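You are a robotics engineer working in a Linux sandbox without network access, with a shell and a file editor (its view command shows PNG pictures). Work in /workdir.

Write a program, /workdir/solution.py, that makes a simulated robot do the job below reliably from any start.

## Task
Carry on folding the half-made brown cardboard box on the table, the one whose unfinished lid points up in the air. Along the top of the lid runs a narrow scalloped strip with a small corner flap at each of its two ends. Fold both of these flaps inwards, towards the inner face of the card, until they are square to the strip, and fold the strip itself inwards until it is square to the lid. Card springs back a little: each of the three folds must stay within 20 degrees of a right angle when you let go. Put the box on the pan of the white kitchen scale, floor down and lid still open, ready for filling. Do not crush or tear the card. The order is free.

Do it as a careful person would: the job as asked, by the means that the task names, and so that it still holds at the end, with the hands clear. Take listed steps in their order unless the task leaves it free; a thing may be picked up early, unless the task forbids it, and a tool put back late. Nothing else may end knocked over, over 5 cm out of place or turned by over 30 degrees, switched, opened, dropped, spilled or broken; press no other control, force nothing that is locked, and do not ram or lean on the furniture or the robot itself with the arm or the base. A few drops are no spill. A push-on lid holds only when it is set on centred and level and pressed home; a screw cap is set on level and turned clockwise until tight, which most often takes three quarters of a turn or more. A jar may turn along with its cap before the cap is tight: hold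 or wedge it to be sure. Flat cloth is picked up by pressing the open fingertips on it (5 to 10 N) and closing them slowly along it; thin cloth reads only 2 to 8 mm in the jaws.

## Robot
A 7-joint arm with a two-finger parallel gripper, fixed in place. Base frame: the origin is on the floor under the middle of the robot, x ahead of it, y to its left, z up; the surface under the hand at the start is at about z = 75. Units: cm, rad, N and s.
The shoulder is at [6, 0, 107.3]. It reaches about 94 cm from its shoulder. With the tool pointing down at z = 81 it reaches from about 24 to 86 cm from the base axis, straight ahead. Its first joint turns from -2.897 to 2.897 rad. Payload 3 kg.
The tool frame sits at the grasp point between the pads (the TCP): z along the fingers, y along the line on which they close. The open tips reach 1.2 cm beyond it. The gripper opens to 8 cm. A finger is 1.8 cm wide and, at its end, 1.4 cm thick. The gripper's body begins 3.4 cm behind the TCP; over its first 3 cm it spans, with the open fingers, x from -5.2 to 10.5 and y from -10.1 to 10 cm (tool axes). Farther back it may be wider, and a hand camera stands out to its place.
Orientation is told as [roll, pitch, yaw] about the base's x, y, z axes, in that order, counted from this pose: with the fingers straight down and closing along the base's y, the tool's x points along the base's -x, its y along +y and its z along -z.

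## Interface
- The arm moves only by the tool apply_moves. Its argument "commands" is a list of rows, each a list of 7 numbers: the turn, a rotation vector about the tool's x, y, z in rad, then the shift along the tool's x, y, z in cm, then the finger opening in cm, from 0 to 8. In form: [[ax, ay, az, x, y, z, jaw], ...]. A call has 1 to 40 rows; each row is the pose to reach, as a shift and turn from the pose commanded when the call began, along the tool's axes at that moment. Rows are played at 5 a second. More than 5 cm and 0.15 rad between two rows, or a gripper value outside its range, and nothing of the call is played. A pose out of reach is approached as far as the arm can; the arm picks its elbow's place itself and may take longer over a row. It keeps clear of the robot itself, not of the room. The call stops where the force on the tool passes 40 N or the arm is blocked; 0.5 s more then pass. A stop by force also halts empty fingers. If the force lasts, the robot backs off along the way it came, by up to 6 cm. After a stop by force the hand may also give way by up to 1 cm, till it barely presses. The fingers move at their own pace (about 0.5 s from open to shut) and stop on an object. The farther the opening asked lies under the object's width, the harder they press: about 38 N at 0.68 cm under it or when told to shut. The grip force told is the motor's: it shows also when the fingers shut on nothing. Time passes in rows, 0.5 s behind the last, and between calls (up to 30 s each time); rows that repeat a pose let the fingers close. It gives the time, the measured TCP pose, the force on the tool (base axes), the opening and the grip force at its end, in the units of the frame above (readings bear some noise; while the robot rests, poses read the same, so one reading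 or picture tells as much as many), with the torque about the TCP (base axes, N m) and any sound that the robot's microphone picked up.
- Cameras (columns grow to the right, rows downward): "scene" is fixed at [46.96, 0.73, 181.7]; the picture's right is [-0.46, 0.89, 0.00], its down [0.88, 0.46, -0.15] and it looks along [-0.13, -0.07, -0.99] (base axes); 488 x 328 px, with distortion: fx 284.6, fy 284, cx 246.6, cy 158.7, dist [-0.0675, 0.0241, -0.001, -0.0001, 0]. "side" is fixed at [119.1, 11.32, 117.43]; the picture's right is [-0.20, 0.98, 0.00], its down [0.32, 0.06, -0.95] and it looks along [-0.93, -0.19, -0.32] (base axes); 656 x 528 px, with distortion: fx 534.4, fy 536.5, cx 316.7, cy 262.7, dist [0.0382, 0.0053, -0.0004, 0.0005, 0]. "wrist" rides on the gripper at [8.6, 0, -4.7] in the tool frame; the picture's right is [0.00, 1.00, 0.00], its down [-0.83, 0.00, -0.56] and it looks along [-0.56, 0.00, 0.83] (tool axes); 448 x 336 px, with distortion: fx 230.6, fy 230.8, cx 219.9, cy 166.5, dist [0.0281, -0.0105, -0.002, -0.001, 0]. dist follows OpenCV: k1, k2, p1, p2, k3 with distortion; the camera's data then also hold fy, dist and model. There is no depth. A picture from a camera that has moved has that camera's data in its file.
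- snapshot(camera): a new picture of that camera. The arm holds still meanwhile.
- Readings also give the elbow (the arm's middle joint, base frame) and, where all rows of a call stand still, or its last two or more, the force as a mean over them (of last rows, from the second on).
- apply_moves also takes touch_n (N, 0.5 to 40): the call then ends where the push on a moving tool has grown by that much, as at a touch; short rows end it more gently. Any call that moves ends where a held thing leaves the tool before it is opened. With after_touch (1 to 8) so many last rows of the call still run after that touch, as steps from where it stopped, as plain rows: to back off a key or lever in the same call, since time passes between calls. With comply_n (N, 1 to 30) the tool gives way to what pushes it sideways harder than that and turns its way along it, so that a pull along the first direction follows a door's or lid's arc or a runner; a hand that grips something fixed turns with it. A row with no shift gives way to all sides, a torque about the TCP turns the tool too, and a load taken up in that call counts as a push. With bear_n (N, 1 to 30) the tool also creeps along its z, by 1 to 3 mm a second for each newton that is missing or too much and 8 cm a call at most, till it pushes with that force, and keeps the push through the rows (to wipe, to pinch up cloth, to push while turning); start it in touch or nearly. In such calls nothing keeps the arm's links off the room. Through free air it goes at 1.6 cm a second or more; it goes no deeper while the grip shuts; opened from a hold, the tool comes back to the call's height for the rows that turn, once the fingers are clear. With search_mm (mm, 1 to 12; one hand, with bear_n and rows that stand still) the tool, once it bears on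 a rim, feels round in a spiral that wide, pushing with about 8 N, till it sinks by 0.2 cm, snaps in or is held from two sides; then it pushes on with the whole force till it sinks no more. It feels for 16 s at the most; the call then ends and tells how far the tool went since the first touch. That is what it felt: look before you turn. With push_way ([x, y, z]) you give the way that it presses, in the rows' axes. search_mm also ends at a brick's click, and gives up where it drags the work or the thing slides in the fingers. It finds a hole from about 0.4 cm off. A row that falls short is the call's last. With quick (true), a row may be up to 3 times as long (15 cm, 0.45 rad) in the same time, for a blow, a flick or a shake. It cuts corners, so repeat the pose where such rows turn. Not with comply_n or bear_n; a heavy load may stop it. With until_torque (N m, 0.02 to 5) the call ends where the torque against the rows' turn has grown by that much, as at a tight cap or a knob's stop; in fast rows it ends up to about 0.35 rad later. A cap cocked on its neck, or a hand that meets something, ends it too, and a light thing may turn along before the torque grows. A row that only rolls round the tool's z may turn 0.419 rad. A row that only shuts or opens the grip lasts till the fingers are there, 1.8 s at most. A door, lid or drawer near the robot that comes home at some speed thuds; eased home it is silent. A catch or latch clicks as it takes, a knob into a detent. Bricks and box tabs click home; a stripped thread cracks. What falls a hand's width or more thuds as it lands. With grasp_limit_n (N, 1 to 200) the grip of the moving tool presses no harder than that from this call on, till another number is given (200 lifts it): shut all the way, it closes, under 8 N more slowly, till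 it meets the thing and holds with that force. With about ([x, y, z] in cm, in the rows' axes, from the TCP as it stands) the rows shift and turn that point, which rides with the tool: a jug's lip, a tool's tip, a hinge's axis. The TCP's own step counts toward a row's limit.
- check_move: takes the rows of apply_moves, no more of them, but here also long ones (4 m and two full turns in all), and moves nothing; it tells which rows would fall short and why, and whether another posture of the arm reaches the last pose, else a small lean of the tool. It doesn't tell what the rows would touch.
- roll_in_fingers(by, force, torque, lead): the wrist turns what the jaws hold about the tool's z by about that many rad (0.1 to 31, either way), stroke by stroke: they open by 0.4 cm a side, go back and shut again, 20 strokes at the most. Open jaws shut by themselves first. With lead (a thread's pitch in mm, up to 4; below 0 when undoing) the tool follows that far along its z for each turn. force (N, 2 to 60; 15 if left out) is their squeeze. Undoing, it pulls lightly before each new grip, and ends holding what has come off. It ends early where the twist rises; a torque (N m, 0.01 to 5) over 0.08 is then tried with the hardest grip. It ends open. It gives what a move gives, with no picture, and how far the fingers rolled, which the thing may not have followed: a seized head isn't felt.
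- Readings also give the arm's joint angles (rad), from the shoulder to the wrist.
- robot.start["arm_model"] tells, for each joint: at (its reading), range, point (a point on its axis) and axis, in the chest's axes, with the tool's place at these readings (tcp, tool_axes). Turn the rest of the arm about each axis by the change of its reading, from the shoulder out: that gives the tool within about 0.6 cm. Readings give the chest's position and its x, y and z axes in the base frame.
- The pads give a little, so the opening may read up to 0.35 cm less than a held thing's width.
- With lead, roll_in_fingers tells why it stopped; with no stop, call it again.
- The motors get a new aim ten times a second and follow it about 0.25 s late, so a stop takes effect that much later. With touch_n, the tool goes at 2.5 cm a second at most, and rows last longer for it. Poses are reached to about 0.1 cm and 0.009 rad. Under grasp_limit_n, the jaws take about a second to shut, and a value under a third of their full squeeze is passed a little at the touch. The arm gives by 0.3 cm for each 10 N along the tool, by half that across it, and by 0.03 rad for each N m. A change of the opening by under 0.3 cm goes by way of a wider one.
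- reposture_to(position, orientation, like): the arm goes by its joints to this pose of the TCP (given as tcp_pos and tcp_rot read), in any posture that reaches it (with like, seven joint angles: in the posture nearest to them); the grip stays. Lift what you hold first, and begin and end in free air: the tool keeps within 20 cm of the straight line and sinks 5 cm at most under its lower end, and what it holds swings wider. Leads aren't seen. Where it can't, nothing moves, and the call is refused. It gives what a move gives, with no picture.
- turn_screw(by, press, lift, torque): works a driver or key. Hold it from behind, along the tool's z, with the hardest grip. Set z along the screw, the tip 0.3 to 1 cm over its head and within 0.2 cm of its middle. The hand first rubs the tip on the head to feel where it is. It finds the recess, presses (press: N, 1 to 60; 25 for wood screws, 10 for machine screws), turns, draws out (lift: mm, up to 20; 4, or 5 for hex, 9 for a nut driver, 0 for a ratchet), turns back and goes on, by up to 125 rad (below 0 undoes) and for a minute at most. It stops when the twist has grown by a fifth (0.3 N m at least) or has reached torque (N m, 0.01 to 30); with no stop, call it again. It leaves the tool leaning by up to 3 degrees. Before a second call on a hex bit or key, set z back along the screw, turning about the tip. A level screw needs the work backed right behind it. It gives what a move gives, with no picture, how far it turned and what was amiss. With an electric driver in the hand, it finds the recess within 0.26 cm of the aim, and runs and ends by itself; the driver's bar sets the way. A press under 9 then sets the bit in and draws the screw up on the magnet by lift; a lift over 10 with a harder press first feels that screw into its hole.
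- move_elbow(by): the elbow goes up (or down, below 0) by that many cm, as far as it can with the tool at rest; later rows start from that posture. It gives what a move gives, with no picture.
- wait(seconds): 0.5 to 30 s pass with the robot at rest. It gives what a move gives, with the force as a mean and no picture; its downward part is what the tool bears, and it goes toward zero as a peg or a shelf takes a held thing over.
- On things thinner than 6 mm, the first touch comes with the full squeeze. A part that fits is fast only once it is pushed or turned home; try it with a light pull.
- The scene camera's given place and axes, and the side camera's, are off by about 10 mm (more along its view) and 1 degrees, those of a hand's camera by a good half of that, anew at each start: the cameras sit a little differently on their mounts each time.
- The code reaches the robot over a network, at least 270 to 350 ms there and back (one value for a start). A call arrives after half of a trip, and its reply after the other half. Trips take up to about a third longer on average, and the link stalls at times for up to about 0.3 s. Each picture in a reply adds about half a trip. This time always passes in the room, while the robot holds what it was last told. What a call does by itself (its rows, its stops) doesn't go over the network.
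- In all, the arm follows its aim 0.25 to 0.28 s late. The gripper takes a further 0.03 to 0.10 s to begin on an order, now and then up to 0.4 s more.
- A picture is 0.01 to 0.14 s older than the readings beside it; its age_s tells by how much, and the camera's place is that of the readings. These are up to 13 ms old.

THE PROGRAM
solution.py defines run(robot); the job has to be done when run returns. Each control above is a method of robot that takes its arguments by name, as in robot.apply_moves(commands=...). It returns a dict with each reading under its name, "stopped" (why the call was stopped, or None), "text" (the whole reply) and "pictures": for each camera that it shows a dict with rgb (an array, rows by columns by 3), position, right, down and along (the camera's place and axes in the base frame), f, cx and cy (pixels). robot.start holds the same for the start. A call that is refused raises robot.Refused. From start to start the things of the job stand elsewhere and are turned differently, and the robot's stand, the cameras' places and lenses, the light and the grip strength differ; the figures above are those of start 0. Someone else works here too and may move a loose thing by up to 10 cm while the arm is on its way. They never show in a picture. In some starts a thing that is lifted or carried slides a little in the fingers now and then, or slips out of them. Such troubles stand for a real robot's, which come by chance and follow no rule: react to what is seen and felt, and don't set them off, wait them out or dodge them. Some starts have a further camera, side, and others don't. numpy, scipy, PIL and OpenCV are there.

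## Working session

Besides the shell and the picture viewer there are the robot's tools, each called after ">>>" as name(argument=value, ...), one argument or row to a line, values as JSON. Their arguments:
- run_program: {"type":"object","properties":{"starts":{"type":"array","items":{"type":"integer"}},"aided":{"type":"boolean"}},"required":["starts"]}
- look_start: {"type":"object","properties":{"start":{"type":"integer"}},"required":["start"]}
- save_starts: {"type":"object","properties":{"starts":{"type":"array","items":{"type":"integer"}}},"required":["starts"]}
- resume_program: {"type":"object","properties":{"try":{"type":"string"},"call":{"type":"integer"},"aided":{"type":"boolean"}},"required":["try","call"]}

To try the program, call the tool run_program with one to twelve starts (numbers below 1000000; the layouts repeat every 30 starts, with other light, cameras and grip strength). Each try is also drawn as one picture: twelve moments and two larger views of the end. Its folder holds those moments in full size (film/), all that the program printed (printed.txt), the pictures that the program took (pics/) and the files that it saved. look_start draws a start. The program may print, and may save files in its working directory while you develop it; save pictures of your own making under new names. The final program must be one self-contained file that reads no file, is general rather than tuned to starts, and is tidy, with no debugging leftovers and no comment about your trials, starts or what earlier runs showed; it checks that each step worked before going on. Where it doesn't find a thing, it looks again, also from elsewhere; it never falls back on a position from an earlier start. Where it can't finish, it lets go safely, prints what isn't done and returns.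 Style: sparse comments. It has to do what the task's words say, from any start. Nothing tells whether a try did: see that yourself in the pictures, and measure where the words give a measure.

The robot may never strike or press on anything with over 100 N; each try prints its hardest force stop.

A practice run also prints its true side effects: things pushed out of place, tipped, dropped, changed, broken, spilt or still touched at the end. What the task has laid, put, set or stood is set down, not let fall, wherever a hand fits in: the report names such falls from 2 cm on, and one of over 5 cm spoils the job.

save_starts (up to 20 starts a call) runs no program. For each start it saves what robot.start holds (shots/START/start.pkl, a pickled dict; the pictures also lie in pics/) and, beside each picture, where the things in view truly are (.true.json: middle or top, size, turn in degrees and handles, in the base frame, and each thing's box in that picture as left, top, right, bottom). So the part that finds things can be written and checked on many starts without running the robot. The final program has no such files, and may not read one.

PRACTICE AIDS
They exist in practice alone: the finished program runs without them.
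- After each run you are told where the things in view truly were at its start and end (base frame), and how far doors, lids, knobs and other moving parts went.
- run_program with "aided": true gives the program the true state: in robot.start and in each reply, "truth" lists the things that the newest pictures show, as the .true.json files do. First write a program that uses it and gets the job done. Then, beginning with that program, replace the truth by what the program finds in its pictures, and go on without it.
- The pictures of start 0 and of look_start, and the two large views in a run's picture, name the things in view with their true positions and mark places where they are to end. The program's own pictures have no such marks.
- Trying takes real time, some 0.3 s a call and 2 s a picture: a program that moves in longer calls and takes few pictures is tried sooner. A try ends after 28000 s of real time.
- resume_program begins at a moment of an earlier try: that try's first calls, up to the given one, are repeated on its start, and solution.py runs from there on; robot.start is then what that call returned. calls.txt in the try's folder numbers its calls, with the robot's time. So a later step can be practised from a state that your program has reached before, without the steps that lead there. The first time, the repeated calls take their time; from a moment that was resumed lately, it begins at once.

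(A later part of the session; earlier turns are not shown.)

>>> run_program(
  starts=[80,81,83,85,89,90,91,94,98,99],
)

```text
start 80: the program ran to its end; ended at 251 s after 103 calls; force stops 0; side effects: none; picture: runs/109_start80/film.png
truly, at the start (base frame, cm): right lid corner flap middle [45.2, 31.2, 95.9], turned to 10.0 degrees (shut 90.0, open 0.0); left lid corner flap middle [55.7, 13.4, 95.9], turned to 10.0 degrees (shut 90.0, open 0.0); front lid skirt middle [50.1, 22.1, 96.0], turned to 30.0 degrees (shut 90.0, open 0.0); half-folded box middle [57.7, 26.6, 75.0], turned 30.0 degrees; kitchen scale pan top [41.8, 65.4, 76.8], turned -45.0 degrees; lid right locking tongue middle [44.4, 31.1, 92.2], turned to -0.0 degrees (shut 11.0, open 0.0); right lid skirt middle [45.2, 31.5, 87.5], turned to -0.0 degrees (shut 90.0, open 0.0); kitchen scale tare button middle [38.3, 54.2, 76.9], slid to -0.0 (shut 0.0, open 0.2); lid panel middle [50.5, 22.3, 88.0], turned to -0.0 degrees (shut 90.0, open 0.0); back right locking tongue middle [50.6, 31.7, 79.4], turned to -0.0 degrees (shut 25.0, open 0.0); back right corner flap middle [50.4, 31.2, 78.8], turned to 93.0 degrees (shut 90.0, open 0.0); kitchen scale middle [40.5, 64.1, 75.9], turned -45.0 degrees; right wall middle [53.7, 33.5, 78.3], turned to 90.0 degrees (shut 90.0, open 0.0); front right locking tongue middle [56.9, 34.8, 79.6], turned to 25.0 degrees (shut 25.0, open 0.0); front right corner flap middle [56.4, 34.9, 78.5], turned to 90.0 degrees (shut 90.0, open 0.0); back wall middle [52.0, 23.2, 78.5], turned to 79.5 degrees (shut 90.0, open 0.0)
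truly, at the end (base frame, cm): right lid corner flap middle [49.5, 61.8, 93.9], turned to 89.6 degrees (shut 90.0, open 0.0); left lid corner flap middle [37.8, 73.3, 93.9], turned to 90.7 degrees (shut 90.0, open 0.0); front lid skirt middle [43.7, 67.6, 96.1], turned to 81.1 degrees (shut 90.0, open 0.0); half-folded box middle [41.8, 65.6, 76.8], turned -135.0 degrees; kitchen scale pan top [41.8, 65.4, 76.8], turned -45.0 degrees; lid right locking tongue middle [53.0, 61.9, 94.2], turned to 0.0 degrees (shut 11.0, open 0.0); lid left locking tongue middle [37.8, 76.8, 94.2], turned to 0.0 degrees (shut 11.0, open 0.0); lid panel middle [45.8, 69.7, 89.9], turned to 10.6 degrees (shut 90.0, open 0.0); right lid skirt middle [53.3, 62.3, 89.5], turned to 0.1 degrees (shut 90.0, open 0.0); left lid skirt middle [38.3, 77.1, 89.5], turned to 0.1 degrees (shut 90.0, open 0.0); front right locking tongue middle [44.6, 57.9, 81.4], turned to 25.0 degrees (shut 25.0, open 0.0); back right corner flap middle [49.7, 62.8, 80.3], turned to 93.0 degrees (shut 90.0, open 0.0); back wall middle [46.1, 70.1, 80.3], turned to 86.4 degrees (shut 90.0, open 0.0); right wall middle [47.5, 60.0, 80.1], turned to 90.0 degrees (shut 90.0, open 0.0); front right corner flap middle [45.2, 58.0, 80.3], turned to 90.0 degrees (shut 90.0, open 0.0); front left locking tongue middle [34.0, 68.4, 81.4], turned to 25.0 degrees (shut 25.0, open 0.0)
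truly, parts that move: right lid corner flap turns from 90 (shut) to 0 (open) degrees: 10 at the start, 10 to 91.1 on the way, 89.6 at the end; left lid corner flap turns from 90 (shut) to 0 (open) degrees: 10 at the start, 10 to 92.2 on the way, 90.7 at the end; front lid skirt turns from 90 (shut) to 0 (open) degrees: 30 at the start, 28.5 to 91.3 on the way, 81.1 at the end; lid right locking tongue turns from 11 (shut) to 0 (open) degrees: -0 at the start, -0 to -0 on the way, 0 at the end; right lid skirt turns from 90 (shut) to 0 (open) degrees: -0 at the start, -0 to 0.1 on the way, 0.1 at the end; kitchen scale tare button slides from 0 (shut) to 2 (open) mm: -0 at the start, -0 to -0 on the way, -0 at the end; lid panel turns from 90 (shut) to 0 (open) degrees: -0 at the start, -0 to 18.2 on the way, 10.6 at the end; back right locking tongue turns from 25 (shut) to 0 (open) degrees: -0 at the start, -0 to -0 on the way, -0 at the end
Done: the three folds are square and the box stands on the scale.

start 81: the program ran to its end; ended at 232 s after 102 calls; force stops 0; side effects: none; picture: runs/109_start81/film.png
truly, at the start (base frame, cm): right lid corner flap middle [48.5, 37.6, 95.9], turned to 10.0 degrees (shut 90.0, open 0.0); left lid corner flap middle [28.5, 32.5, 95.9], turned to 10.0 degrees (shut 90.0, open 0.0); front lid skirt middle [38.4, 35.4, 96.0], turned to 30.0 degrees (shut 90.0, open 0.0); half-folded box middle [40.6, 26.9, 75.0], turned -76.0 degrees; kitchen scale pan top [37.5, 51.7, 76.8], turned -45.0 degrees; lid left locking tongue middle [28.0, 33.1, 92.2], turned to -0.0 degrees (shut 11.0, open 0.0); left lid skirt middle [28.3, 32.3, 87.5], turned to -0.0 degrees (shut 90.0, open 0.0); lid panel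 middle [38.5, 35.0, 88.0], turned to -0.0 degrees (shut 90.0, open 0.0); lid right locking tongue middle [48.6, 38.4, 92.2], turned to -0.0 degrees (shut 11.0, open 0.0); back left locking tongue middle [32.0, 28.3, 79.4], turned to 0.0 degrees (shut 25.0, open 0.0); back left corner flap middle [32.1, 28.8, 78.8], turned to 93.0 degrees (shut 90.0, open 0.0); kitchen scale tare button middle [34.1, 40.5, 76.9], slid to -0.0 (shut 0.0, open 0.2)
truly, at the end (base frame, cm): right lid corner flap middle [44.5, 47.4, 93.6], turned to 90.1 degrees (shut 90.0, open 0.0); front lid skirt middle [38.6, 53.1, 95.7], turned to 81.3 degrees (shut 90.0, open 0.0); half-folded box middle [37.4, 51.9, 76.8], turned -135.0 degrees; kitchen scale pan top [37.5, 51.7, 76.8], turned -45.0 degrees; lid right locking tongue middle [47.9, 47.3, 94.0], turned to 0.0 degrees (shut 11.0, open 0.0); lid left locking tongue middle [32.9, 62.4, 94.0], turned to 0.0 degrees (shut 11.0, open 0.0); lid panel middle [41.0, 55.5, 89.8], turned to 15.3 degrees (shut 90.0, open 0.0); right lid skirt middle [48.5, 48.1, 89.4], turned to 0.1 degrees (shut 90.0, open 0.0); left lid skirt middle [33.6, 63.0, 89.4], turned to 0.1 degrees (shut 90.0, open 0.0); back right locking tongue middle [45.5, 48.7, 81.2], turned to 0.0 degrees (shut 25.0, open 0.0); back wall middle [41.8, 56.2, 80.3], turned to 86.6 degrees (shut 90.0, open 0.0); back right corner flap middle [45.3, 48.9, 80.3], turned to 93.0 degrees (shut 90.0, open 0.0); front right locking tongue middle [40.2, 44.1, 81.4], turned to 25.0 degrees (shut 25.0, open 0.0); right wall middle [43.0, 46.2, 80.1], turned to 90.0 degrees (shut 90.0, open 0.0); back left corner flap middle [34.4, 59.8, 80.3], turned to 93.0 degrees (shut 90.0, open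 0.0); front left locking tongue middle [29.6, 54.6, 81.4], turned to 25.0 degrees (shut 25.0, open 0.0)
truly, parts that move: right lid corner flap turns from 90 (shut) to 0 (open) degrees: 10 at the start, 9.6 to 90.6 on the way, 90.1 at the end; left lid corner flap turns from 90 (shut) to 0 (open) degrees: 10 at the start, 10 to 91 on the way, 90.2 at the end; front lid skirt turns from 90 (shut) to 0 (open) degrees: 30 at the start, 27.4 to 91.2 on the way, 81.3 at the end; lid left locking tongue turns from 11 (shut) to 0 (open) degrees: -0 at the start, -0 to -0 on the way, 0 at the end; left lid skirt turns from 90 (shut) to 0 (open) degrees: -0 at the start, -0 to 0.1 on the way, 0.1 at the end; lid panel turns from 90 (shut) to 0 (open) degrees: -0 at the start, -0 to 23.2 on the way, 15.3 at the end; lid right locking tongue turns from 11 (shut) to 0 (open) degrees: -0 at the start, -0 to -0 on the way, 0 at the end; back left locking tongue turns from 25 (shut) to 0 (open) degrees: 0 at the start, 0 to 0 on the way, -0 at the end
Done: the three folds are square and the box stands on the scale.

start 83: the program ran to its end; ended at 230 s after 103 calls; force stops 0; side effects: none; picture: runs/109_start83/film.png
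truly, at the start (base frame, cm): right lid corner flap middle [68.8, 23.5, 95.9], turned to 10.0 degrees (shut 90.0, open 0.0); left lid corner flap middle [50.1, 14.6, 95.9], turned to 10.0 degrees (shut 90.0, open 0.0); front lid skirt middle [59.3, 19.4, 96.0], turned to 30.0 degrees (shut 90.0, open 0.0); half-folded box middle [63.1, 11.5, 75.0], turned -64.0 degrees; kitchen scale pan top [44.5, 51.6, 76.8], turned -45.0 degrees; lid left locking tongue middle [49.5, 15.2, 92.2], turned to -0.0 degrees (shut 11.0, open 0.0); left lid skirt middle [50.0, 14.4, 87.5], turned to -0.0 degrees (shut 90.0, open 0.0)
truly, at the end (base frame, cm): right lid corner flap middle [51.5, 47.0, 93.6], turned to 89.4 degrees (shut 90.0, open 0.0); left lid corner flap middle [39.9, 58.6, 93.6], turned to 90.6 degrees (shut 90.0, open 0.0); front lid skirt middle [45.6, 52.8, 95.8], turned to 81.0 degrees (shut 90.0, open 0.0); half-folded box middle [44.4, 51.5, 76.8], turned -135.0 degrees; kitchen scale pan top [44.5, 51.6, 76.8], turned -45.0 degrees; lid right locking tongue middle [55.0, 47.1, 94.0], turned to 0.0 degrees (shut 11.0, open 0.0); lid left locking tongue middle [39.9, 62.0, 94.0], turned to 0.0 degrees (shut 11.0, open 0.0); lid panel middle [48.0, 55.2, 89.8], turned to 15.0 degrees (shut 90.0, open 0.0); right lid skirt middle [55.6, 47.8, 89.4], turned to 0.2 degrees (shut 90.0, open 0.0); left lid skirt middle [40.6, 62.7, 89.4], turned to 0.2 degrees (shut 90.0, open 0.0); back right locking tongue middle [52.6, 48.4, 81.2], turned to 0.0 degrees (shut 25.0, open 0.0); back wall middle [48.8, 55.9, 80.3], turned to 86.8 degrees (shut 90.0, open 0.0); front right locking tongue middle [47.3, 43.8, 81.4], turned to 25.0 degrees (shut 25.0, open 0.0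); back right corner flap middle [52.4, 48.6, 80.3], turned to 93.0 degrees (shut 90.0, open 0.0); back left locking tongue middle [41.2, 59.7, 81.2], turned to -0.0 degrees (shut 25.0, open 0.0); right wall middle [50.1, 45.9, 80.1], turned to 90.0 degrees (shut 90.0, open 0.0)
truly, parts that move: right lid corner flap turns from 90 (shut) to 0 (open) degrees: 10 at the start, 9.6 to 89.6 on the way, 89.4 at the end; left lid corner flap turns from 90 (shut) to 0 (open) degrees: 10 at the start, 9.8 to 90.6 on the way, 90.6 at the end; front lid skirt turns from 90 (shut) to 0 (open) degrees: 30 at the start, 27.3 to 90.4 on the way, 81 at the end; lid left locking tongue turns from 11 (shut) to 0 (open) degrees: -0 at the start, -0 to -0 on the way, 0 at the end; left lid skirt turns from 90 (shut) to 0 (open) degrees: -0 at the start, -0 to 0.2 on the way, 0.2 at the end; lid right locking tongue turns from 11 (shut) to 0 (open) degrees: -0 at the start, -0 to -0 on the way, 0 at the end; lid panel turns from 90 (shut) to 0 (open) degrees: -0 at the start, -0 to 23.2 on the way, 15 at the end; right lid skirt turns from 90 (shut) to 0 (open) degrees: -0 at the start, -0 to 0.2 on the way, 0.2 at the end
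Done: the three folds are square and the box stands on the scale.

start 85: the program ran to its end; ended at 240 s after 103 calls; force stops 0; side effects: none; picture: runs/109_start85/film.png
truly, at the start (base frame, cm): right lid corner flap middle [45.3, 43.8, 95.9], turned to 10.0 degrees (shut 90.0, open 0.0); left lid corner flap middle [25.0, 47.5, 95.9], turned to 10.0 degrees (shut 90.0, open 0.0); front lid skirt middle [35.2, 46.0, 96.0], turned to 30.0 degrees (shut 90.0, open 0.0); half-folded box middle [33.6, 37.3, 75.0], turned -100.0 degrees; kitchen scale pan top [39.9, 67.3, 76.8], turned -45.0 degrees; front right locking tongue middle [40.4, 32.6, 79.6], turned to 25.0 degrees (shut 25.0, open 0.0); front wall middle [32.6, 31.4, 78.5], turned to 90.0 degrees (shut 90.0, open 0.0); front right corner flap middle [40.8, 32.9, 78.5], turned to 90.0 degrees (shut 90.0, open 0.0)
truly, at the end (base frame, cm): right lid corner flap middle [44.5, 74.2, 93.5], turned to 89.4 degrees (shut 90.0, open 0.0); left lid corner flap middle [32.7, 62.7, 93.5], turned to 89.8 degrees (shut 90.0, open 0.0); front lid skirt middle [38.7, 68.3, 95.7], turned to 81.4 degrees (shut 90.0, open 0.0); half-folded box middle [39.9, 67.1, 76.8], turned -46.0 degrees; kitchen scale pan top [39.9, 67.3, 76.8], turned -45.0 degrees; lid left locking tongue middle [29.3, 62.7, 94.0], turned to 0.0 degrees (shut 11.0, open 0.0); lid right locking tongue middle [44.5, 77.6, 94.0], turned to 0.0 degrees (shut 11.0, open 0.0); lid panel middle [36.3, 70.8, 89.8], turned to 16.0 degrees (shut 90.0, open 0.0); left lid skirt middle [28.7, 63.5, 89.4], turned to 0.2 degrees (shut 90.0, open 0.0); right lid skirt middle [43.7, 78.2, 89.4], turned to 0.2 degrees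 (shut 90.0, open 0.0); front left locking tongue middle [37.0, 59.4, 81.4], turned to 25.0 degrees (shut 25.0, open 0.0); back left locking tongue middle [31.7, 64.0, 81.2], turned to -0.0 degrees (shut 25.0, open 0.0); back wall middle [35.5, 71.6, 80.3], turned to 86.1 degrees (shut 90.0, open 0.0); front right locking tongue middle [47.7, 69.8, 81.4], turned to 25.0 degrees (shut 25.0, open 0.0); back left corner flap middle [31.9, 64.3, 80.4], turned to 93.0 degrees (shut 90.0, open 0.0); front left corner flap middle [36.4, 59.4, 80.3], turned to 90.0 degrees (shut 90.0, open 0.0)
truly, parts that move: right lid corner flap turns from 90 (shut) to 0 (open) degrees: 10 at the start, 9.9 to 89.8 on the way, 89.4 at the end; left lid corner flap turns from 90 (shut) to 0 (open) degrees: 10 at the start, 10 to 90.5 on the way, 89.8 at the end; front lid skirt turns from 90 (shut) to 0 (open) degrees: 30 at the start, 29.8 to 91.1 on the way, 81.4 at the end; front right locking tongue turns from 25 (shut) to 0 (open) degrees: 25 at the start, 25 to 25 on the way, 25 at the end; front wall turns from 90 (shut) to 0 (open) degrees: 90 at the start, 89.8 to 90 on the way, 90 at the end; front right corner flap turns from 90 (shut) to 0 (open) degrees: 90 at the start, 90 to 90 on the way, 90 at the end; lid right locking tongue turns from 11 (shut) to 0 (open) degrees: -0 at the start, -0 to -0 on the way, 0 at the end; right lid skirt turns from 90 (shut) to 0 (open) degrees: -0 at the start, -0 to 0.2 on the way, 0.2 at the end
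Done: the three folds are square and the box stands on the scale.

start 89: the program ran to its end; ended at 301 s after 133 calls; force stops 0; side effects: none; picture: runs/109_start89/film.png
truly, at the start (base frame, cm): right lid corner flap middle [22.7, 43.7, 95.9], turned to 10.0 degrees (shut 90.0, open 0.0); left lid corner flap middle [31.8, 25.1, 95.9], turned to 10.0 degrees (shut 90.0, open 0.0); front lid skirt middle [26.9, 34.3, 96.0], turned to 30.0 degrees (shut 90.0, open 0.0); half-folded box middle [34.8, 38.1, 75.0], turned 26.0 degrees; kitchen scale pan top [46.9, 60.3, 76.8], turned -45.0 degrees; lid right locking tongue middle [21.9, 43.7, 92.2], turned to -0.0 degrees (shut 11.0, open 0.0); right lid skirt middle [22.8, 44.0, 87.5], turned to -0.0 degrees (shut 90.0, open 0.0); lid panel middle [27.3, 34.5, 88.0], turned to -0.0 degrees (shut 90.0, open 0.0); lid left locking tongue middle [31.2, 24.6, 92.2], turned to -0.0 degrees (shut 11.0, open 0.0); left lid skirt middle [32.0, 25.0, 87.5], turned to -0.0 degrees (shut 90.0, open 0.0); back right corner flap middle [27.9, 43.3, 78.8], turned to 93.0 degrees (shut 90.0, open 0.0); back wall middle [28.9, 35.2, 78.5], turned to 79.5 degrees (shut 90.0, open 0.0); right wall middle [31.3, 45.3, 78.3], turned to 90.0 degrees (shut 90.0, open 0.0); front right locking tongue middle [34.7, 46.4, 79.6], turned to 25.0 degrees (shut 25.0, open 0.0); front right corner flap middle [34.2, 46.5, 78.5], turned to 90.0 degrees (shut 90.0, open 0.0); back left locking tongue middle [35.2, 29.4, 79.4], turned to 0.0 degrees (shut 25.0, open 0.0)
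truly, at the end (base frame, cm): right lid corner flap middle [54.0, 56.0, 93.7], turned to 89.0 degrees (shut 90.0, open 0.0); left lid corner flap middle [42.3, 67.5, 93.7], turned to 90.3 degrees (shut 90.0, open 0.0); front lid skirt middle [48.1, 61.7, 95.8], turned to 80.6 degrees (shut 90.0, open 0.0); half-folded box middle [46.7, 60.4, 76.8], turned -135.0 degrees; kitchen scale pan top [46.9, 60.3, 76.8], turned -45.0 degrees; lid right locking tongue middle [57.4, 56.0, 94.1], turned to 0.0 degrees (shut 11.0, open 0.0); lid left locking tongue middle [42.3, 71.0, 94.1], turned to 0.0 degrees (shut 11.0, open 0.0); lid panel middle [50.4, 64.1, 89.9], turned to 13.8 degrees (shut 90.0, open 0.0); right lid skirt middle [57.9, 56.7, 89.4], turned to 0.2 degrees (shut 90.0, open 0.0); left lid skirt middle [43.0, 71.5, 89.4], turned to 0.2 degrees (shut 90.0, open 0.0); front right locking tongue middle [49.6, 52.6, 81.4], turned to 25.0 degrees (shut 25.0, open 0.0); back wall middle [51.1, 64.8, 80.3], turned to 87.0 degrees (shut 90.0, open 0.0); back right corner flap middle [54.7, 57.5, 80.3], turned to 93.0 degrees (shut 90.0, open 0.0); front right corner flap middle [50.1, 52.7, 80.3], turned to 90.0 degrees (shut 90.0, open 0.0); right wall middle [52.4, 54.8, 80.1], turned to 90.0 degrees (shut 90.0, open 0.0); front left locking tongue middle [39.0, 63.1, 81.4], turned to 25.0 degrees (shut 25.0, open 0.0)
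truly, parts that move: right lid corner flap turns from 90 (shut) to 0 (open) degrees: 10 at the start, 10 to 89.4 on the way, 89 at the end; left lid corner flap turns from 90 (shut) to 0 (open) degrees: 10 at the start, 10 to 90.9 on the way, 90.3 at the end; front lid skirt turns from 90 (shut) to 0 (open) degrees: 30 at the start, 24.4 to 91.3 on the way, 80.6 at the end; lid right locking tongue turns from 11 (shut) to 0 (open) degrees: -0 at the start, -0 to -0 on the way, 0 at the end; right lid skirt turns from 90 (shut) to 0 (open) degrees: -0 at the start, -0 to 0.2 on the way, 0.2 at the end; lid panel turns from 90 (shut) to 0 (open) degrees: -0 at the start, -0 to 22.6 on the way, 13.8 at the end; lid left locking tongue turns from 11 (shut) to 0 (open) degrees: -0 at the start, -0 to -0 on the way, 0 at the end; left lid skirt turns from 90 (shut) to 0 (open) degrees: -0 at the start, -0 to 0.2 on the way, 0.2 at the end
Done: the three folds are square and the box stands on the scale.

start 90: the program ran to its end; ended at 226 s after 104 calls; force stops 0; side effects: none; picture: runs/109_start90/film.png
truly, at the start (base frame, cm): right lid corner flap middle [41.8, -2.5, 95.9], turned to 10.0 degrees (shut 90.0, open 0.0); left lid corner flap middle [25.9, -15.7, 95.9], turned to 10.0 degrees (shut 90.0, open 0.0); front lid skirt middle [33.6, -8.8, 96.0], turned to 30.0 degrees (shut 90.0, open 0.0); half-folded box middle [39.2, -15.6, 75.0], turned -50.0 degrees; kitchen scale pan top [65.5, 10.0, 76.8], turned -90.0 degrees; lid right locking tongue middle [41.5, -1.8, 92.2], turned to -0.0 degrees (shut 11.0, open 0.0); right lid skirt middle [42.0, -2.5, 87.5], turned to -0.0 degrees (shut 90.0, open 0.0); lid panel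 middle [33.8, -9.1, 88.0], turned to -0.0 degrees (shut 90.0, open 0.0); lid left locking tongue middle [25.2, -15.3, 92.2], turned to -0.0 degrees (shut 11.0, open 0.0); kitchen scale tare button middle [55.1, 4.5, 76.9], slid to -0.0 (shut 0.0, open 0.2); back right corner flap middle [42.6, -7.6, 78.8], turned to 93.0 degrees (shut 90.0, open 0.0); left lid skirt middle [25.8, -15.9, 87.5], turned to -0.0 degrees (shut 90.0, open 0.0); back wall middle [35.0, -10.5, 78.5], turned to 79.5 degrees (shut 90.0, open 0.0); right wall middle [45.4, -10.5, 78.3], turned to 90.0 degrees (shut 90.0, open 0.0); kitchen scale middle [63.7, 10.0, 75.9], turned -90.0 degrees
truly, at the end (base frame, cm): right lid corner flap middle [63.8, 18.0, 93.5], turned to 89.7 degrees (shut 90.0, open 0.0); left lid corner flap middle [63.6, 1.6, 93.5], turned to 89.8 degrees (shut 90.0, open 0.0); front lid skirt middle [63.8, 9.8, 95.7], turned to 81.3 degrees (shut 90.0, open 0.0); half-folded box middle [65.4, 9.8, 76.8], turned -1.0 degrees; kitchen scale pan top [65.5, 10.0, 76.8], turned -90.0 degrees; lid right locking tongue middle [61.4, 20.5, 94.0], turned to 0.0 degrees (shut 11.0, open 0.0); lid panel middle [60.3, 9.9, 89.8], turned to 15.9 degrees (shut 90.0, open 0.0); right lid skirt middle [60.4, 20.4, 89.4], turned to 0.2 degrees (shut 90.0, open 0.0); lid left locking tongue middle [61.1, -0.8, 94.0], turned to 0.0 degrees (shut 11.0, open 0.0); left lid skirt middle [60.1, -0.7, 89.4], turned to 0.2 degrees (shut 90.0, open 0.0); back wall middle [59.2, 9.9, 80.3], turned to 86.5 degrees (shut 90.0, open 0.0); back right corner flap middle [62.0, 17.5, 80.3], turned to 93.0 degrees (shut 90.0, open 0.0); front right locking tongue middle [69.1, 17.2, 81.4], turned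 to 25.0 degrees (shut 25.0, open 0.0); right wall middle [65.6, 17.8, 80.1], turned to 90.0 degrees (shut 90.0, open 0.0); back left locking tongue middle [61.8, 1.8, 81.2], turned to -0.0 degrees (shut 25.0, open 0.0); front right corner flap middle [68.6, 17.6, 80.3], turned to 90.0 degrees (shut 90.0, open 0.0)
truly, parts that move: right lid corner flap turns from 90 (shut) to 0 (open) degrees: 10 at the start, 10 to 90.1 on the way, 89.7 at the end; left lid corner flap turns from 90 (shut) to 0 (open) degrees: 10 at the start, 10 to 90.6 on the way, 89.8 at the end; front lid skirt turns from 90 (shut) to 0 (open) degrees: 30 at the start, 28 to 91.3 on the way, 81.3 at the end; lid right locking tongue turns from 11 (shut) to 0 (open) degrees: -0 at the start, -0 to -0 on the way, 0 at the end; right lid skirt turns from 90 (shut) to 0 (open) degrees: -0 at the start, -0 to 0.2 on the way, 0.2 at the end; lid panel turns from 90 (shut) to 0 (open) degrees: -0 at the start, -0 to 23.3 on the way, 15.9 at the end; lid left locking tongue turns from 11 (shut) to 0 (open) degrees: -0 at the start, -0 to -0 on the way, 0 at the end; kitchen scale tare button slides from 0 (shut) to 2 (open) mm: -0 at the start, -0 to -0 on the way, -0 at the end
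Done: the three folds are square and the box stands on the scale.

start 91: the program ran to its end; ended at 269 s after 117 calls; force stops 0; side effects: none; picture: runs/109_start91/film.png
truly, at the start (base frame, cm): right lid corner flap middle [61.2, 16.8, 95.9], turned to 10.0 degrees (shut 90.0, open 0.0); left lid corner flap middle [40.5, 17.3, 95.9], turned to 10.0 degrees (shut 90.0, open 0.0); front lid skirt middle [50.8, 17.4, 96.0], turned to 30.0 degrees (shut 90.0, open 0.0); half-folded box middle [50.6, 8.6, 75.0], turned -91.0 degrees; kitchen scale pan top [47.7, 54.8, 76.8], turned -45.0 degrees; lid left locking tongue middle [40.2, 18.1, 92.2], turned to -0.0 degrees (shut 11.0, open 0.0); left lid skirt middle [40.3, 17.2, 87.5], turned to -0.0 degrees (shut 90.0, open 0.0); lid panel middle [50.8, 17.0, 88.0], turned to -0.0 degrees (shut 90.0, open 0.0); lid right locking tongue middle [61.5, 17.5, 92.2], turned to -0.0 degrees (shut 11.0, open 0.0); right lid skirt middle [61.4, 16.7, 87.5], turned to -0.0 degrees (shut 90.0, open 0.0); front left locking tongue middle [43.1, 5.3, 79.6], turned to 25.0 degrees (shut 25.0, open 0.0); back left locking tongue middle [42.7, 12.3, 79.4], turned to 0.0 degrees (shut 25.0, open 0.0); back left corner flap middle [43.0, 12.8, 78.8], turned to 93.0 degrees (shut 90.0, open 0.0); front left corner flap middle [42.7, 5.7, 78.5], turned to 90.0 degrees (shut 90.0, open 0.0); left wall middle [42.6, 8.8, 78.3], turned to 90.0 degrees (shut 90.0, open 0.0); front wall middle [50.5, 2.6, 78.5], turned to 90.0 degrees (shut 90.0, open 0.0)
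truly, at the end (base frame, cm): right lid corner flap middle [54.9, 50.3, 93.5], turned to 90.0 degrees (shut 90.0, open 0.0); left lid corner flap middle [43.2, 61.9, 93.5], turned to 88.6 degrees (shut 90.0, open 0.0); front lid skirt middle [49.0, 56.0, 95.7], turned to 81.3 degrees (shut 90.0, open 0.0); half-folded box middle [47.9, 54.8, 76.8], turned -135.0 degrees; kitchen scale pan top [47.7, 54.8, 76.8], turned -45.0 degrees; lid right locking tongue middle [58.3, 50.3, 94.0], turned to 0.0 degrees (shut 11.0, open 0.0); lid left locking tongue middle [43.3, 65.3, 94.0], turned to 0.0 degrees (shut 11.0, open 0.0); lid panel middle [51.5, 58.5, 89.8], turned to 15.8 degrees (shut 90.0, open 0.0); right lid skirt middle [59.0, 51.1, 89.4], turned to 0.2 degrees (shut 90.0, open 0.0); left lid skirt middle [44.1, 66.0, 89.4], turned to 0.2 degrees (shut 90.0, open 0.0); back right locking tongue middle [56.0, 51.7, 81.2], turned to 0.0 degrees (shut 25.0, open 0.0); front right locking tongue middle [50.7, 47.1, 81.4], turned to 25.0 degrees (shut 25.0, open 0.0); back wall middle [52.2, 59.2, 80.3], turned to 86.6 degrees (shut 90.0, open 0.0); back right corner flap middle [55.8, 51.9, 80.3], turned to 93.0 degrees (shut 90.0, open 0.0); right wall middle [53.5, 49.2, 80.1], turned to 90.0 degrees (shut 90.0, open 0.0); front left locking tongue middle [40.1, 57.6, 81.4], turned to 25.0 degrees (shut 25.0, open 0.0)
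truly, parts that move: right lid corner flap turns from 90 (shut) to 0 (open) degrees: 10 at the start, 9.3 to 90.6 on the way, 90 at the end; left lid corner flap turns from 90 (shut) to 0 (open) degrees: 10 at the start, 10 to 89.3 on the way, 88.6 at the end; front lid skirt turns from 90 (shut) to 0 (open) degrees: 30 at the start, 23.8 to 91.3 on the way, 81.3 at the end; lid left locking tongue turns from 11 (shut) to 0 (open) degrees: -0 at the start, -0 to -0 on the way, 0 at the end; left lid skirt turns from 90 (shut) to 0 (open) degrees: -0 at the start, -0 to 0.2 on the way, 0.2 at the end; lid panel turns from 90 (shut) to 0 (open) degrees: -0 at the start, -0 to 23.8 on the way, 15.8 at the end; lid right locking tongue turns from 11 (shut) to 0 (open) degrees: -0 at the start, -0 to -0 on the way, 0 at the end; right lid skirt turns from 90 (shut) to 0 (open) degrees: -0 at the start, -0 to 0.2 on the way, 0.2 at the end
Done: the three folds are square and the box stands on the scale.

start 94: the program ran to its end; ended at 338 s after 132 calls; force stops 0; side effects: none; picture: runs/109_start94/film.png
truly, at the start (base frame, cm): right lid corner flap middle [47.1, 9.4, 95.9], turned to 10.0 degrees (shut 90.0, open 0.0); left lid corner flap middle [67.7, 11.6, 95.9], turned to 10.0 degrees (shut 90.0, open 0.0); front lid skirt middle [57.5, 10.1, 96.0], turned to 30.0 degrees (shut 90.0, open 0.0); half-folded box middle [56.5, 18.9, 75.0], turned 96.0 degrees; kitchen scale pan top [38.5, 59.8, 76.8], turned -45.0 degrees; lid right locking tongue middle [46.9, 8.6, 92.2], turned to -0.0 degrees (shut 11.0, open 0.0); right lid skirt middle [46.9, 9.5, 87.5], turned to -0.0 degrees (shut 90.0, open 0.0); lid panel middle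 [57.4, 10.5, 88.0], turned to -0.0 degrees (shut 90.0, open 0.0); lid left locking tongue middle [68.1, 10.9, 92.2], turned to -0.0 degrees (shut 11.0, open 0.0); left lid skirt middle [67.9, 11.8, 87.5], turned to -0.0 degrees (shut 90.0, open 0.0)
truly, at the end (base frame, cm): right lid corner flap middle [35.3, 51.6, 93.6], turned to 89.2 degrees (shut 90.0, open 0.0); left lid corner flap middle [47.0, 63.2, 93.6], turned to 89.8 degrees (shut 90.0, open 0.0); front lid skirt middle [41.1, 57.4, 95.7], turned to 83.5 degrees (shut 90.0, open 0.0); half-folded box middle [38.8, 59.8, 76.8], turned 135.0 degrees; kitchen scale pan top [38.5, 59.8, 76.8], turned -45.0 degrees; lid right locking tongue middle [35.3, 48.2, 94.0], turned to 0.0 degrees (shut 11.0, open 0.0); right lid skirt middle [35.9, 47.7, 89.3], turned to 0.1 degrees (shut 90.0, open 0.0); lid panel middle [43.3, 55.2, 89.8], turned to 20.6 degrees (shut 90.0, open 0.0); lid left locking tongue middle [50.4, 63.2, 94.0], turned to 0.0 degrees (shut 11.0, open 0.0); left lid skirt middle [50.8, 62.6, 89.3], turned to 0.1 degrees (shut 90.0, open 0.0); front right locking tongue middle [31.0, 57.0, 81.4], turned to 25.0 degrees (shut 25.0, open 0.0); back right locking tongue middle [35.6, 51.7, 81.2], turned to 0.0 degrees (shut 25.0, open 0.0); back right corner flap middle [36.2, 51.5, 80.6], turned to 93.0 degrees (shut 90.0, open 0.0); front right corner flap middle [31.0, 56.4, 80.3], turned to 90.0 degrees (shut 90.0, open 0.0); right wall middle [33.1, 54.1, 80.1], turned to 90.0 degrees (shut 90.0, open 0.0); front wall middle [34.5, 64.0, 80.3], turned to 90.0 degrees (shut 90.0, open 0.0)
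truly, parts that move: right lid corner flap turns from 90 (shut) to 0 (open) degrees: 10 at the start, 9 to 90.6 on the way, 89.2 at the end; left lid corner flap turns from 90 (shut) to 0 (open) degrees: 10 at the start, 9.8 to 90.4 on the way, 89.8 at the end; front lid skirt turns from 90 (shut) to 0 (open) degrees: 30 at the start, 25.7 to 91.3 on the way, 83.5 at the end; lid right locking tongue turns from 11 (shut) to 0 (open) degrees: -0 at the start, -0 to -0 on the way, 0 at the end; right lid skirt turns from 90 (shut) to 0 (open) degrees: -0 at the start, -0 to 0.1 on the way, 0.1 at the end; lid panel turns from 90 (shut) to 0 (open) degrees: -0 at the start, -0 to 25.7 on the way, 20.6 at the end; lid left locking tongue turns from 11 (shut) to 0 (open) degrees: -0 at the start, -0 to -0 on the way, 0 at the end; left lid skirt turns from 90 (shut) to 0 (open) degrees: -0 at the start, -0 to 0.1 on the way, 0.1 at the end
Done: the three folds are square and the box stands on the scale.

start 98: the program ran to its end; ended at 244 s after 104 calls; force stops 0; side effects: none; picture: runs/109_start98/film.png
truly, at the start (base frame, cm): right lid corner flap middle [47.5, 29.4, 95.9], turned to 10.0 degrees (shut 90.0, open 0.0); left lid corner flap middle [68.2, 29.5, 95.9], turned to 10.0 degrees (shut 90.0, open 0.0); front lid skirt middle [57.8, 29.1, 96.0], turned to 30.0 degrees (shut 90.0, open 0.0); half-folded box middle [57.8, 37.9, 75.0], turned 90.0 degrees; kitchen scale pan top [15.0, 66.8, 76.8], turned 0.0 degrees; lid right locking tongue middle [47.2, 28.7, 92.2], turned to -0.0 degrees (shut 11.0, open 0.0); right lid skirt middle [47.3, 29.6, 87.5], turned to -0.0 degrees (shut 90.0, open 0.0); lid panel middle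 [57.8, 29.5, 88.0], turned to -0.0 degrees (shut 90.0, open 0.0)
truly, at the end (base frame, cm): right lid corner flap middle [23.1, 68.8, 93.5], turned to 89.6 degrees (shut 90.0, open 0.0); left lid corner flap middle [6.7, 68.8, 93.5], turned to 89.6 degrees (shut 90.0, open 0.0); front lid skirt middle [14.9, 68.7, 95.7], turned to 80.8 degrees (shut 90.0, open 0.0); half-folded box middle [14.9, 67.0, 76.8], turned -90.0 degrees; kitchen scale pan top [15.0, 66.8, 76.8], turned 0.0 degrees; lid right locking tongue middle [25.5, 71.2, 94.0], turned to 0.0 degrees (shut 11.0, open 0.0); lid left locking tongue middle [4.3, 71.3, 94.0], turned to 0.0 degrees (shut 11.0, open 0.0); lid panel middle [14.9, 72.2, 89.8], turned to 16.3 degrees (shut 90.0, open 0.0); right lid skirt middle [25.4, 72.2, 89.4], turned to 0.2 degrees (shut 90.0, open 0.0); left lid skirt middle [4.4, 72.3, 89.4], turned to 0.2 degrees (shut 90.0, open 0.0); back right locking tongue middle [22.9, 70.5, 81.2], turned to -0.0 degrees (shut 25.0, open 0.0); front right locking tongue middle [22.3, 63.5, 81.4], turned to 25.0 degrees (shut 25.0, open 0.0); back wall middle [14.9, 73.2, 80.3], turned to 86.1 degrees (shut 90.0, open 0.0); back right corner flap middle [22.6, 70.5, 80.3], turned to 93.0 degrees (shut 90.0, open 0.0); front left locking tongue middle [7.4, 63.5, 81.4], turned to 25.0 degrees (shut 25.0, open 0.0); right wall middle [22.9, 67.0, 80.1], turned to 90.0 degrees (shut 90.0, open 0.0)
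truly, parts that move: right lid corner flap turns from 90 (shut) to 0 (open) degrees: 10 at the start, 10 to 90.9 on the way, 89.6 at the end; left lid corner flap turns from 90 (shut) to 0 (open) degrees: 10 at the start, 10 to 90.2 on the way, 89.6 at the end; front lid skirt turns from 90 (shut) to 0 (open) degrees: 30 at the start, 27.6 to 91.1 on the way, 80.8 at the end; lid right locking tongue turns from 11 (shut) to 0 (open) degrees: -0 at the start, -0 to -0 on the way, 0 at the end; right lid skirt turns from 90 (shut) to 0 (open) degrees: -0 at the start, -0 to 0.2 on the way, 0.2 at the end; lid panel turns from 90 (shut) to 0 (open) degrees: -0 at the start, -0 to 23.8 on the way, 16.3 at the end; lid left locking tongue turns from 11 (shut) to 0 (open) degrees: -0 at the start, -0 to -0 on the way, 0 at the end; left lid skirt turns from 90 (shut) to 0 (open) degrees: -0 at the start, -0 to 0.2 on the way, 0.2 at the end
Done: the three folds are square and the box stands on the scale.

start 99: the program ran to its end; ended at 296 s after 132 calls; force stops 0; side effects: none; picture: runs/109_start99/film.png
truly, at the start (base frame, cm): right lid corner flap middle [56.3, 17.2, 95.9], turned to 10.0 degrees (shut 90.0, open 0.0); left lid corner flap middle [37.8, 26.4, 95.9], turned to 10.0 degrees (shut 90.0, open 0.0); front lid skirt middle [47.2, 22.1, 96.0], turned to 30.0 degrees (shut 90.0, open 0.0); half-folded box middle [43.3, 14.2, 75.0], turned -116.0 degrees; kitchen scale pan top [41.5, 55.7, 76.8], turned -45.0 degrees; lid right locking tongue middle [56.9, 17.8, 92.2], turned to -0.0 degrees (shut 11.0, open 0.0)
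truly, at the end (base frame, cm): right lid corner flap middle [50.2, 52.3, 93.5], turned to 89.4 degrees (shut 90.0, open 0.0); left lid corner flap middle [38.6, 64.0, 93.5], turned to 88.9 degrees (shut 90.0, open 0.0); front lid skirt middle [44.3, 58.1, 95.6], turned to 83.6 degrees (shut 90.0, open 0.0); half-folded box middle [41.9, 55.7, 76.8], turned -135.0 degrees; kitchen scale pan top [41.5, 55.7, 76.8], turned -45.0 degrees; lid left locking tongue middle [38.6, 67.4, 93.9], turned to 0.0 degrees (shut 11.0, open 0.0); lid panel middle [46.6, 60.3, 89.7], turned to 23.0 degrees (shut 90.0, open 0.0); lid right locking tongue middle [53.6, 52.3, 93.9], turned to 0.0 degrees (shut 11.0, open 0.0); left lid skirt middle [39.2, 67.9, 89.2], turned to 0.1 degrees (shut 90.0, open 0.0); right lid skirt middle [54.1, 52.9, 89.2], turned to 0.1 degrees (shut 90.0, open 0.0); front left locking tongue middle [34.2, 58.5, 81.4], turned to 25.0 degrees (shut 25.0, open 0.0); front wall middle [37.6, 51.5, 80.3], turned to 90.0 degrees (shut 90.0, open 0.0); front left corner flap middle [34.2, 59.1, 80.3], turned to 90.0 degrees (shut 90.0, open 0.0); back left locking tongue middle [38.7, 63.8, 81.2], turned to -0.0 degrees (shut 25.0, open 0.0); left wall middle [36.3, 61.4, 80.1], turned to 90.0 degrees (shut 90.0, open 0.0); front right locking tongue middle [44.7, 47.9, 81.4], turned to 25.0 degrees (shut 25.0, open 0.0)
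truly, parts that move: right lid corner flap turns from 90 (shut) to 0 (open) degrees: 10 at the start, 9.1 to 90.3 on the way, 89.4 at the end; left lid corner flap turns from 90 (shut) to 0 (open) degrees: 10 at the start, 9.9 to 90.1 on the way, 88.9 at the end; front lid skirt turns from 90 (shut) to 0 (open) degrees: 30 at the start, 26.7 to 90.9 on the way, 83.6 at the end; lid right locking tongue turns from 11 (shut) to 0 (open) degrees: -0 at the start, -0 to -0 on the way, 0 at the end; right lid skirt turns from 90 (shut) to 0 (open) degrees: -0 at the start, -0 to 0.1 on the way, 0.1 at the end; lid panel turns from 90 (shut) to 0 (open) degrees: -0 at the start, -0 to 26.4 on the way, 23 at the end; lid left locking tongue turns from 11 (shut) to 0 (open) degrees: -0 at the start, -0 to -0 on the way, 0 at the end; front right locking tongue turns from 25 (shut) to 0 (open) degrees: 25 at the start, 25 to 25 on the way, 25 at the end
Done: the three folds are square and the box stands on the scale.
```

```bash
cd /workdir && cmp solution.py dev/final_v3.py && echo same && wc -l solution.py && python3 -m py_compile solution.py && echo compiles && grep -nE "open\(|pickle|truth|np\.save|imwrite|np\.load" solution.py; ls -dt */ | head -20; ls -t tries 2>/dev/null | head -25
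```

```text
same
1221 solution.py
compiles
__pycache__/
runs/
dev/
shots/
pics/
start0/
```

```bash
cd /workdir && ls -t runs | head -25; d=$(ls -dt runs/*78* | head -3); echo $d
```

```text
109_start94
109_start99
109_start89
109_start98
109_start91
109_start80
109_start81
109_start90
109_start85
109_start83
108_start78
107_start78
107_start62
106_start78
106_start104
106_start306
106_start276
106_start72
106_start76
106_start73
106_start100
106_start77
106_start75
105_start26
105_start10
runs/108_start78 runs/107_start78 runs/106_start78
```

```bash
cd /workdir && grep -nE "^def |^class |    def " solution.py
```

```text
19:class Setback(Exception):
23:class FellShort(Setback):
27:class OutOfReach(Exception):
31:def turn(vector):
35:def rotvec(matrix):
39:def unit(v):
43:def wrap(angle):
47:def level(angle):
51:def bearing(v):
65:def tool_axes(z, y):
71:def to_polar(pose):
82:def from_polar(v):
87:def wrist_room(poses):
93:def stretch(pose):
101:def within_reach(pose):
109:def feasible(path, spare=0.0):
113:def shifted(pose, by):
117:class Arm:
118:    def __init__(self, robot):
124:    def read(self, reply):
129:    def call(self, control, **arguments):
140:    def row(self, pose):
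144:    def follow(self, poses, step=4.0, swing=0.13, touch=None):
163:    def grip(self, opening):
172:    def swing(self, pose):
185:    def travel(self, goal, jaw):
202:    def reaches(self, poses):
214:    def choose(self, paths, jaw):
226:class View:
229:    def __init__(self, picture, jaw=None):
255:    def eye(self, mount):
258:    def project(self, points, mount):
269:def sample(image, pixels):
284:def half_made(x, y, yaw):
288:def box_axes(box):
292:def panel_frames(box):
314:def changed(box, joint, angle):
320:def fallen(box):
325:def tipped(box):
329:def strip_down(box):
333:def middle(box):
337:def scallops(start, end, count):
342:def oblong(start, end, half):
346:class Panel:
349:    def __init__(self, name, outline, spacing, plain=(), weight=1.0):
381:def placed(box):
387:def edge_points(frames, local=EDGE_POINTS):
391:def hidden(points, frames, eye):
403:def silhouette(view, frames, mount):
423:def inner_points(box):
434:def overlap(views, box, mount):
444:def climb(score, start, steps, rounds=3):
461:def peaks(scores, width, count):
468:def rough_boxes(views, mount, shape, centre, radius, count):
497:class Edges:
500:    def __init__(self, view, box, mount, reach, wanted=None):
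537:    def residuals(self, points, mount):
540:    def support(self):
547:def refine(views, box, spread, mount, mount_information, reaches, at_rest=AT_REST):
557:        def residuals(s):
572:def outline_match(view, box, mount, reach=3):
578:def evidence(views, box, mount, wanted=None):
583:def leaned(box, wall, lid):
590:def perched(box, way):
596:def merit(views, box, mount, expected, wanted=None):
602:def scan_folds(views, box, mount, expected):
604:    def best(trials, wanted=None):
617:def fit_box(views, guess, spread, mount, mount_information):
619:    def starts():
651:def scale_probes():
670:def pan_centre(scale):
674:def scale_mask(view, mount, box):
682:def scale_match(views, masks, scale, mount):
694:def find_scales(views, mount, box, centre, radius, count):
729:def leaning_out(place, lean):
734:def view_pose(centre, heading, out):
744:def overhang(box):
749:def righting_paths(box):
751:    def pose(share, flip, lean, back=0.0, lift=0.0):
766:def raising_paths(box):
771:    def pose(share, flip, lean):
785:def flap_paths(box, side):
787:    def pose(angle, flip, slant, height, lift):
803:def strip_paths(box):
808:    def pose(angles, flip, lean, lift=0.0):
821:def fold_paths(box, joint):
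825:def faces_away(box):
829:def grip_height(box):
834:def wall_grip(box, flip):
840:def way_in(box, flip, spare=0.0, least=(0.0, 0.0)):
845:    def path(far, aside):
859:def way_out(box, flip, hand):
865:def standing(box, place, yaw, tilt=0.0):
872:class Carry:
878:    def __init__(self, box, goal, flip, swing, first):
879:        def held(way, height, turned, tilt):
893:def carries(box, scale, folds):
921:class NotFound(Exception):
925:class Job:
926:    def __init__(self, robot):
934:    def view(self, camera="wrist"):
938:    def overviews(self, with_start):
951:    def look_round(self, centre, out):
960:    def box_guesses(self):
971:    def survey(self):
991:    def confirm_box(self):
999:    def scale_in(self, views, guess):
1007:    def scale_guesses(self):
1015:    def locate_scale(self):
1025:    def scale_is_under(self, box):
1035:    def approach(self, poses):
1039:    def pinch(self):
1044:    def let_go(self):
1049:    def raise_lid(self):
1062:    def right_lid(self):
1073:    def fold_flap(self, joint):
1086:    def fold_strip(self):
1096:    def in_hand(self, flip):
1102:    def set_down(self, height, flip):
1113:    def release(self, height, flip):
1127:    def carry_over(self, carry):
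1141:    def place(self):
1164:    def on_pan(self):
1172:    def open_folds(self):
1177:    def open_steps(self):
1188:    def work(self):
1216:def run(robot):
```

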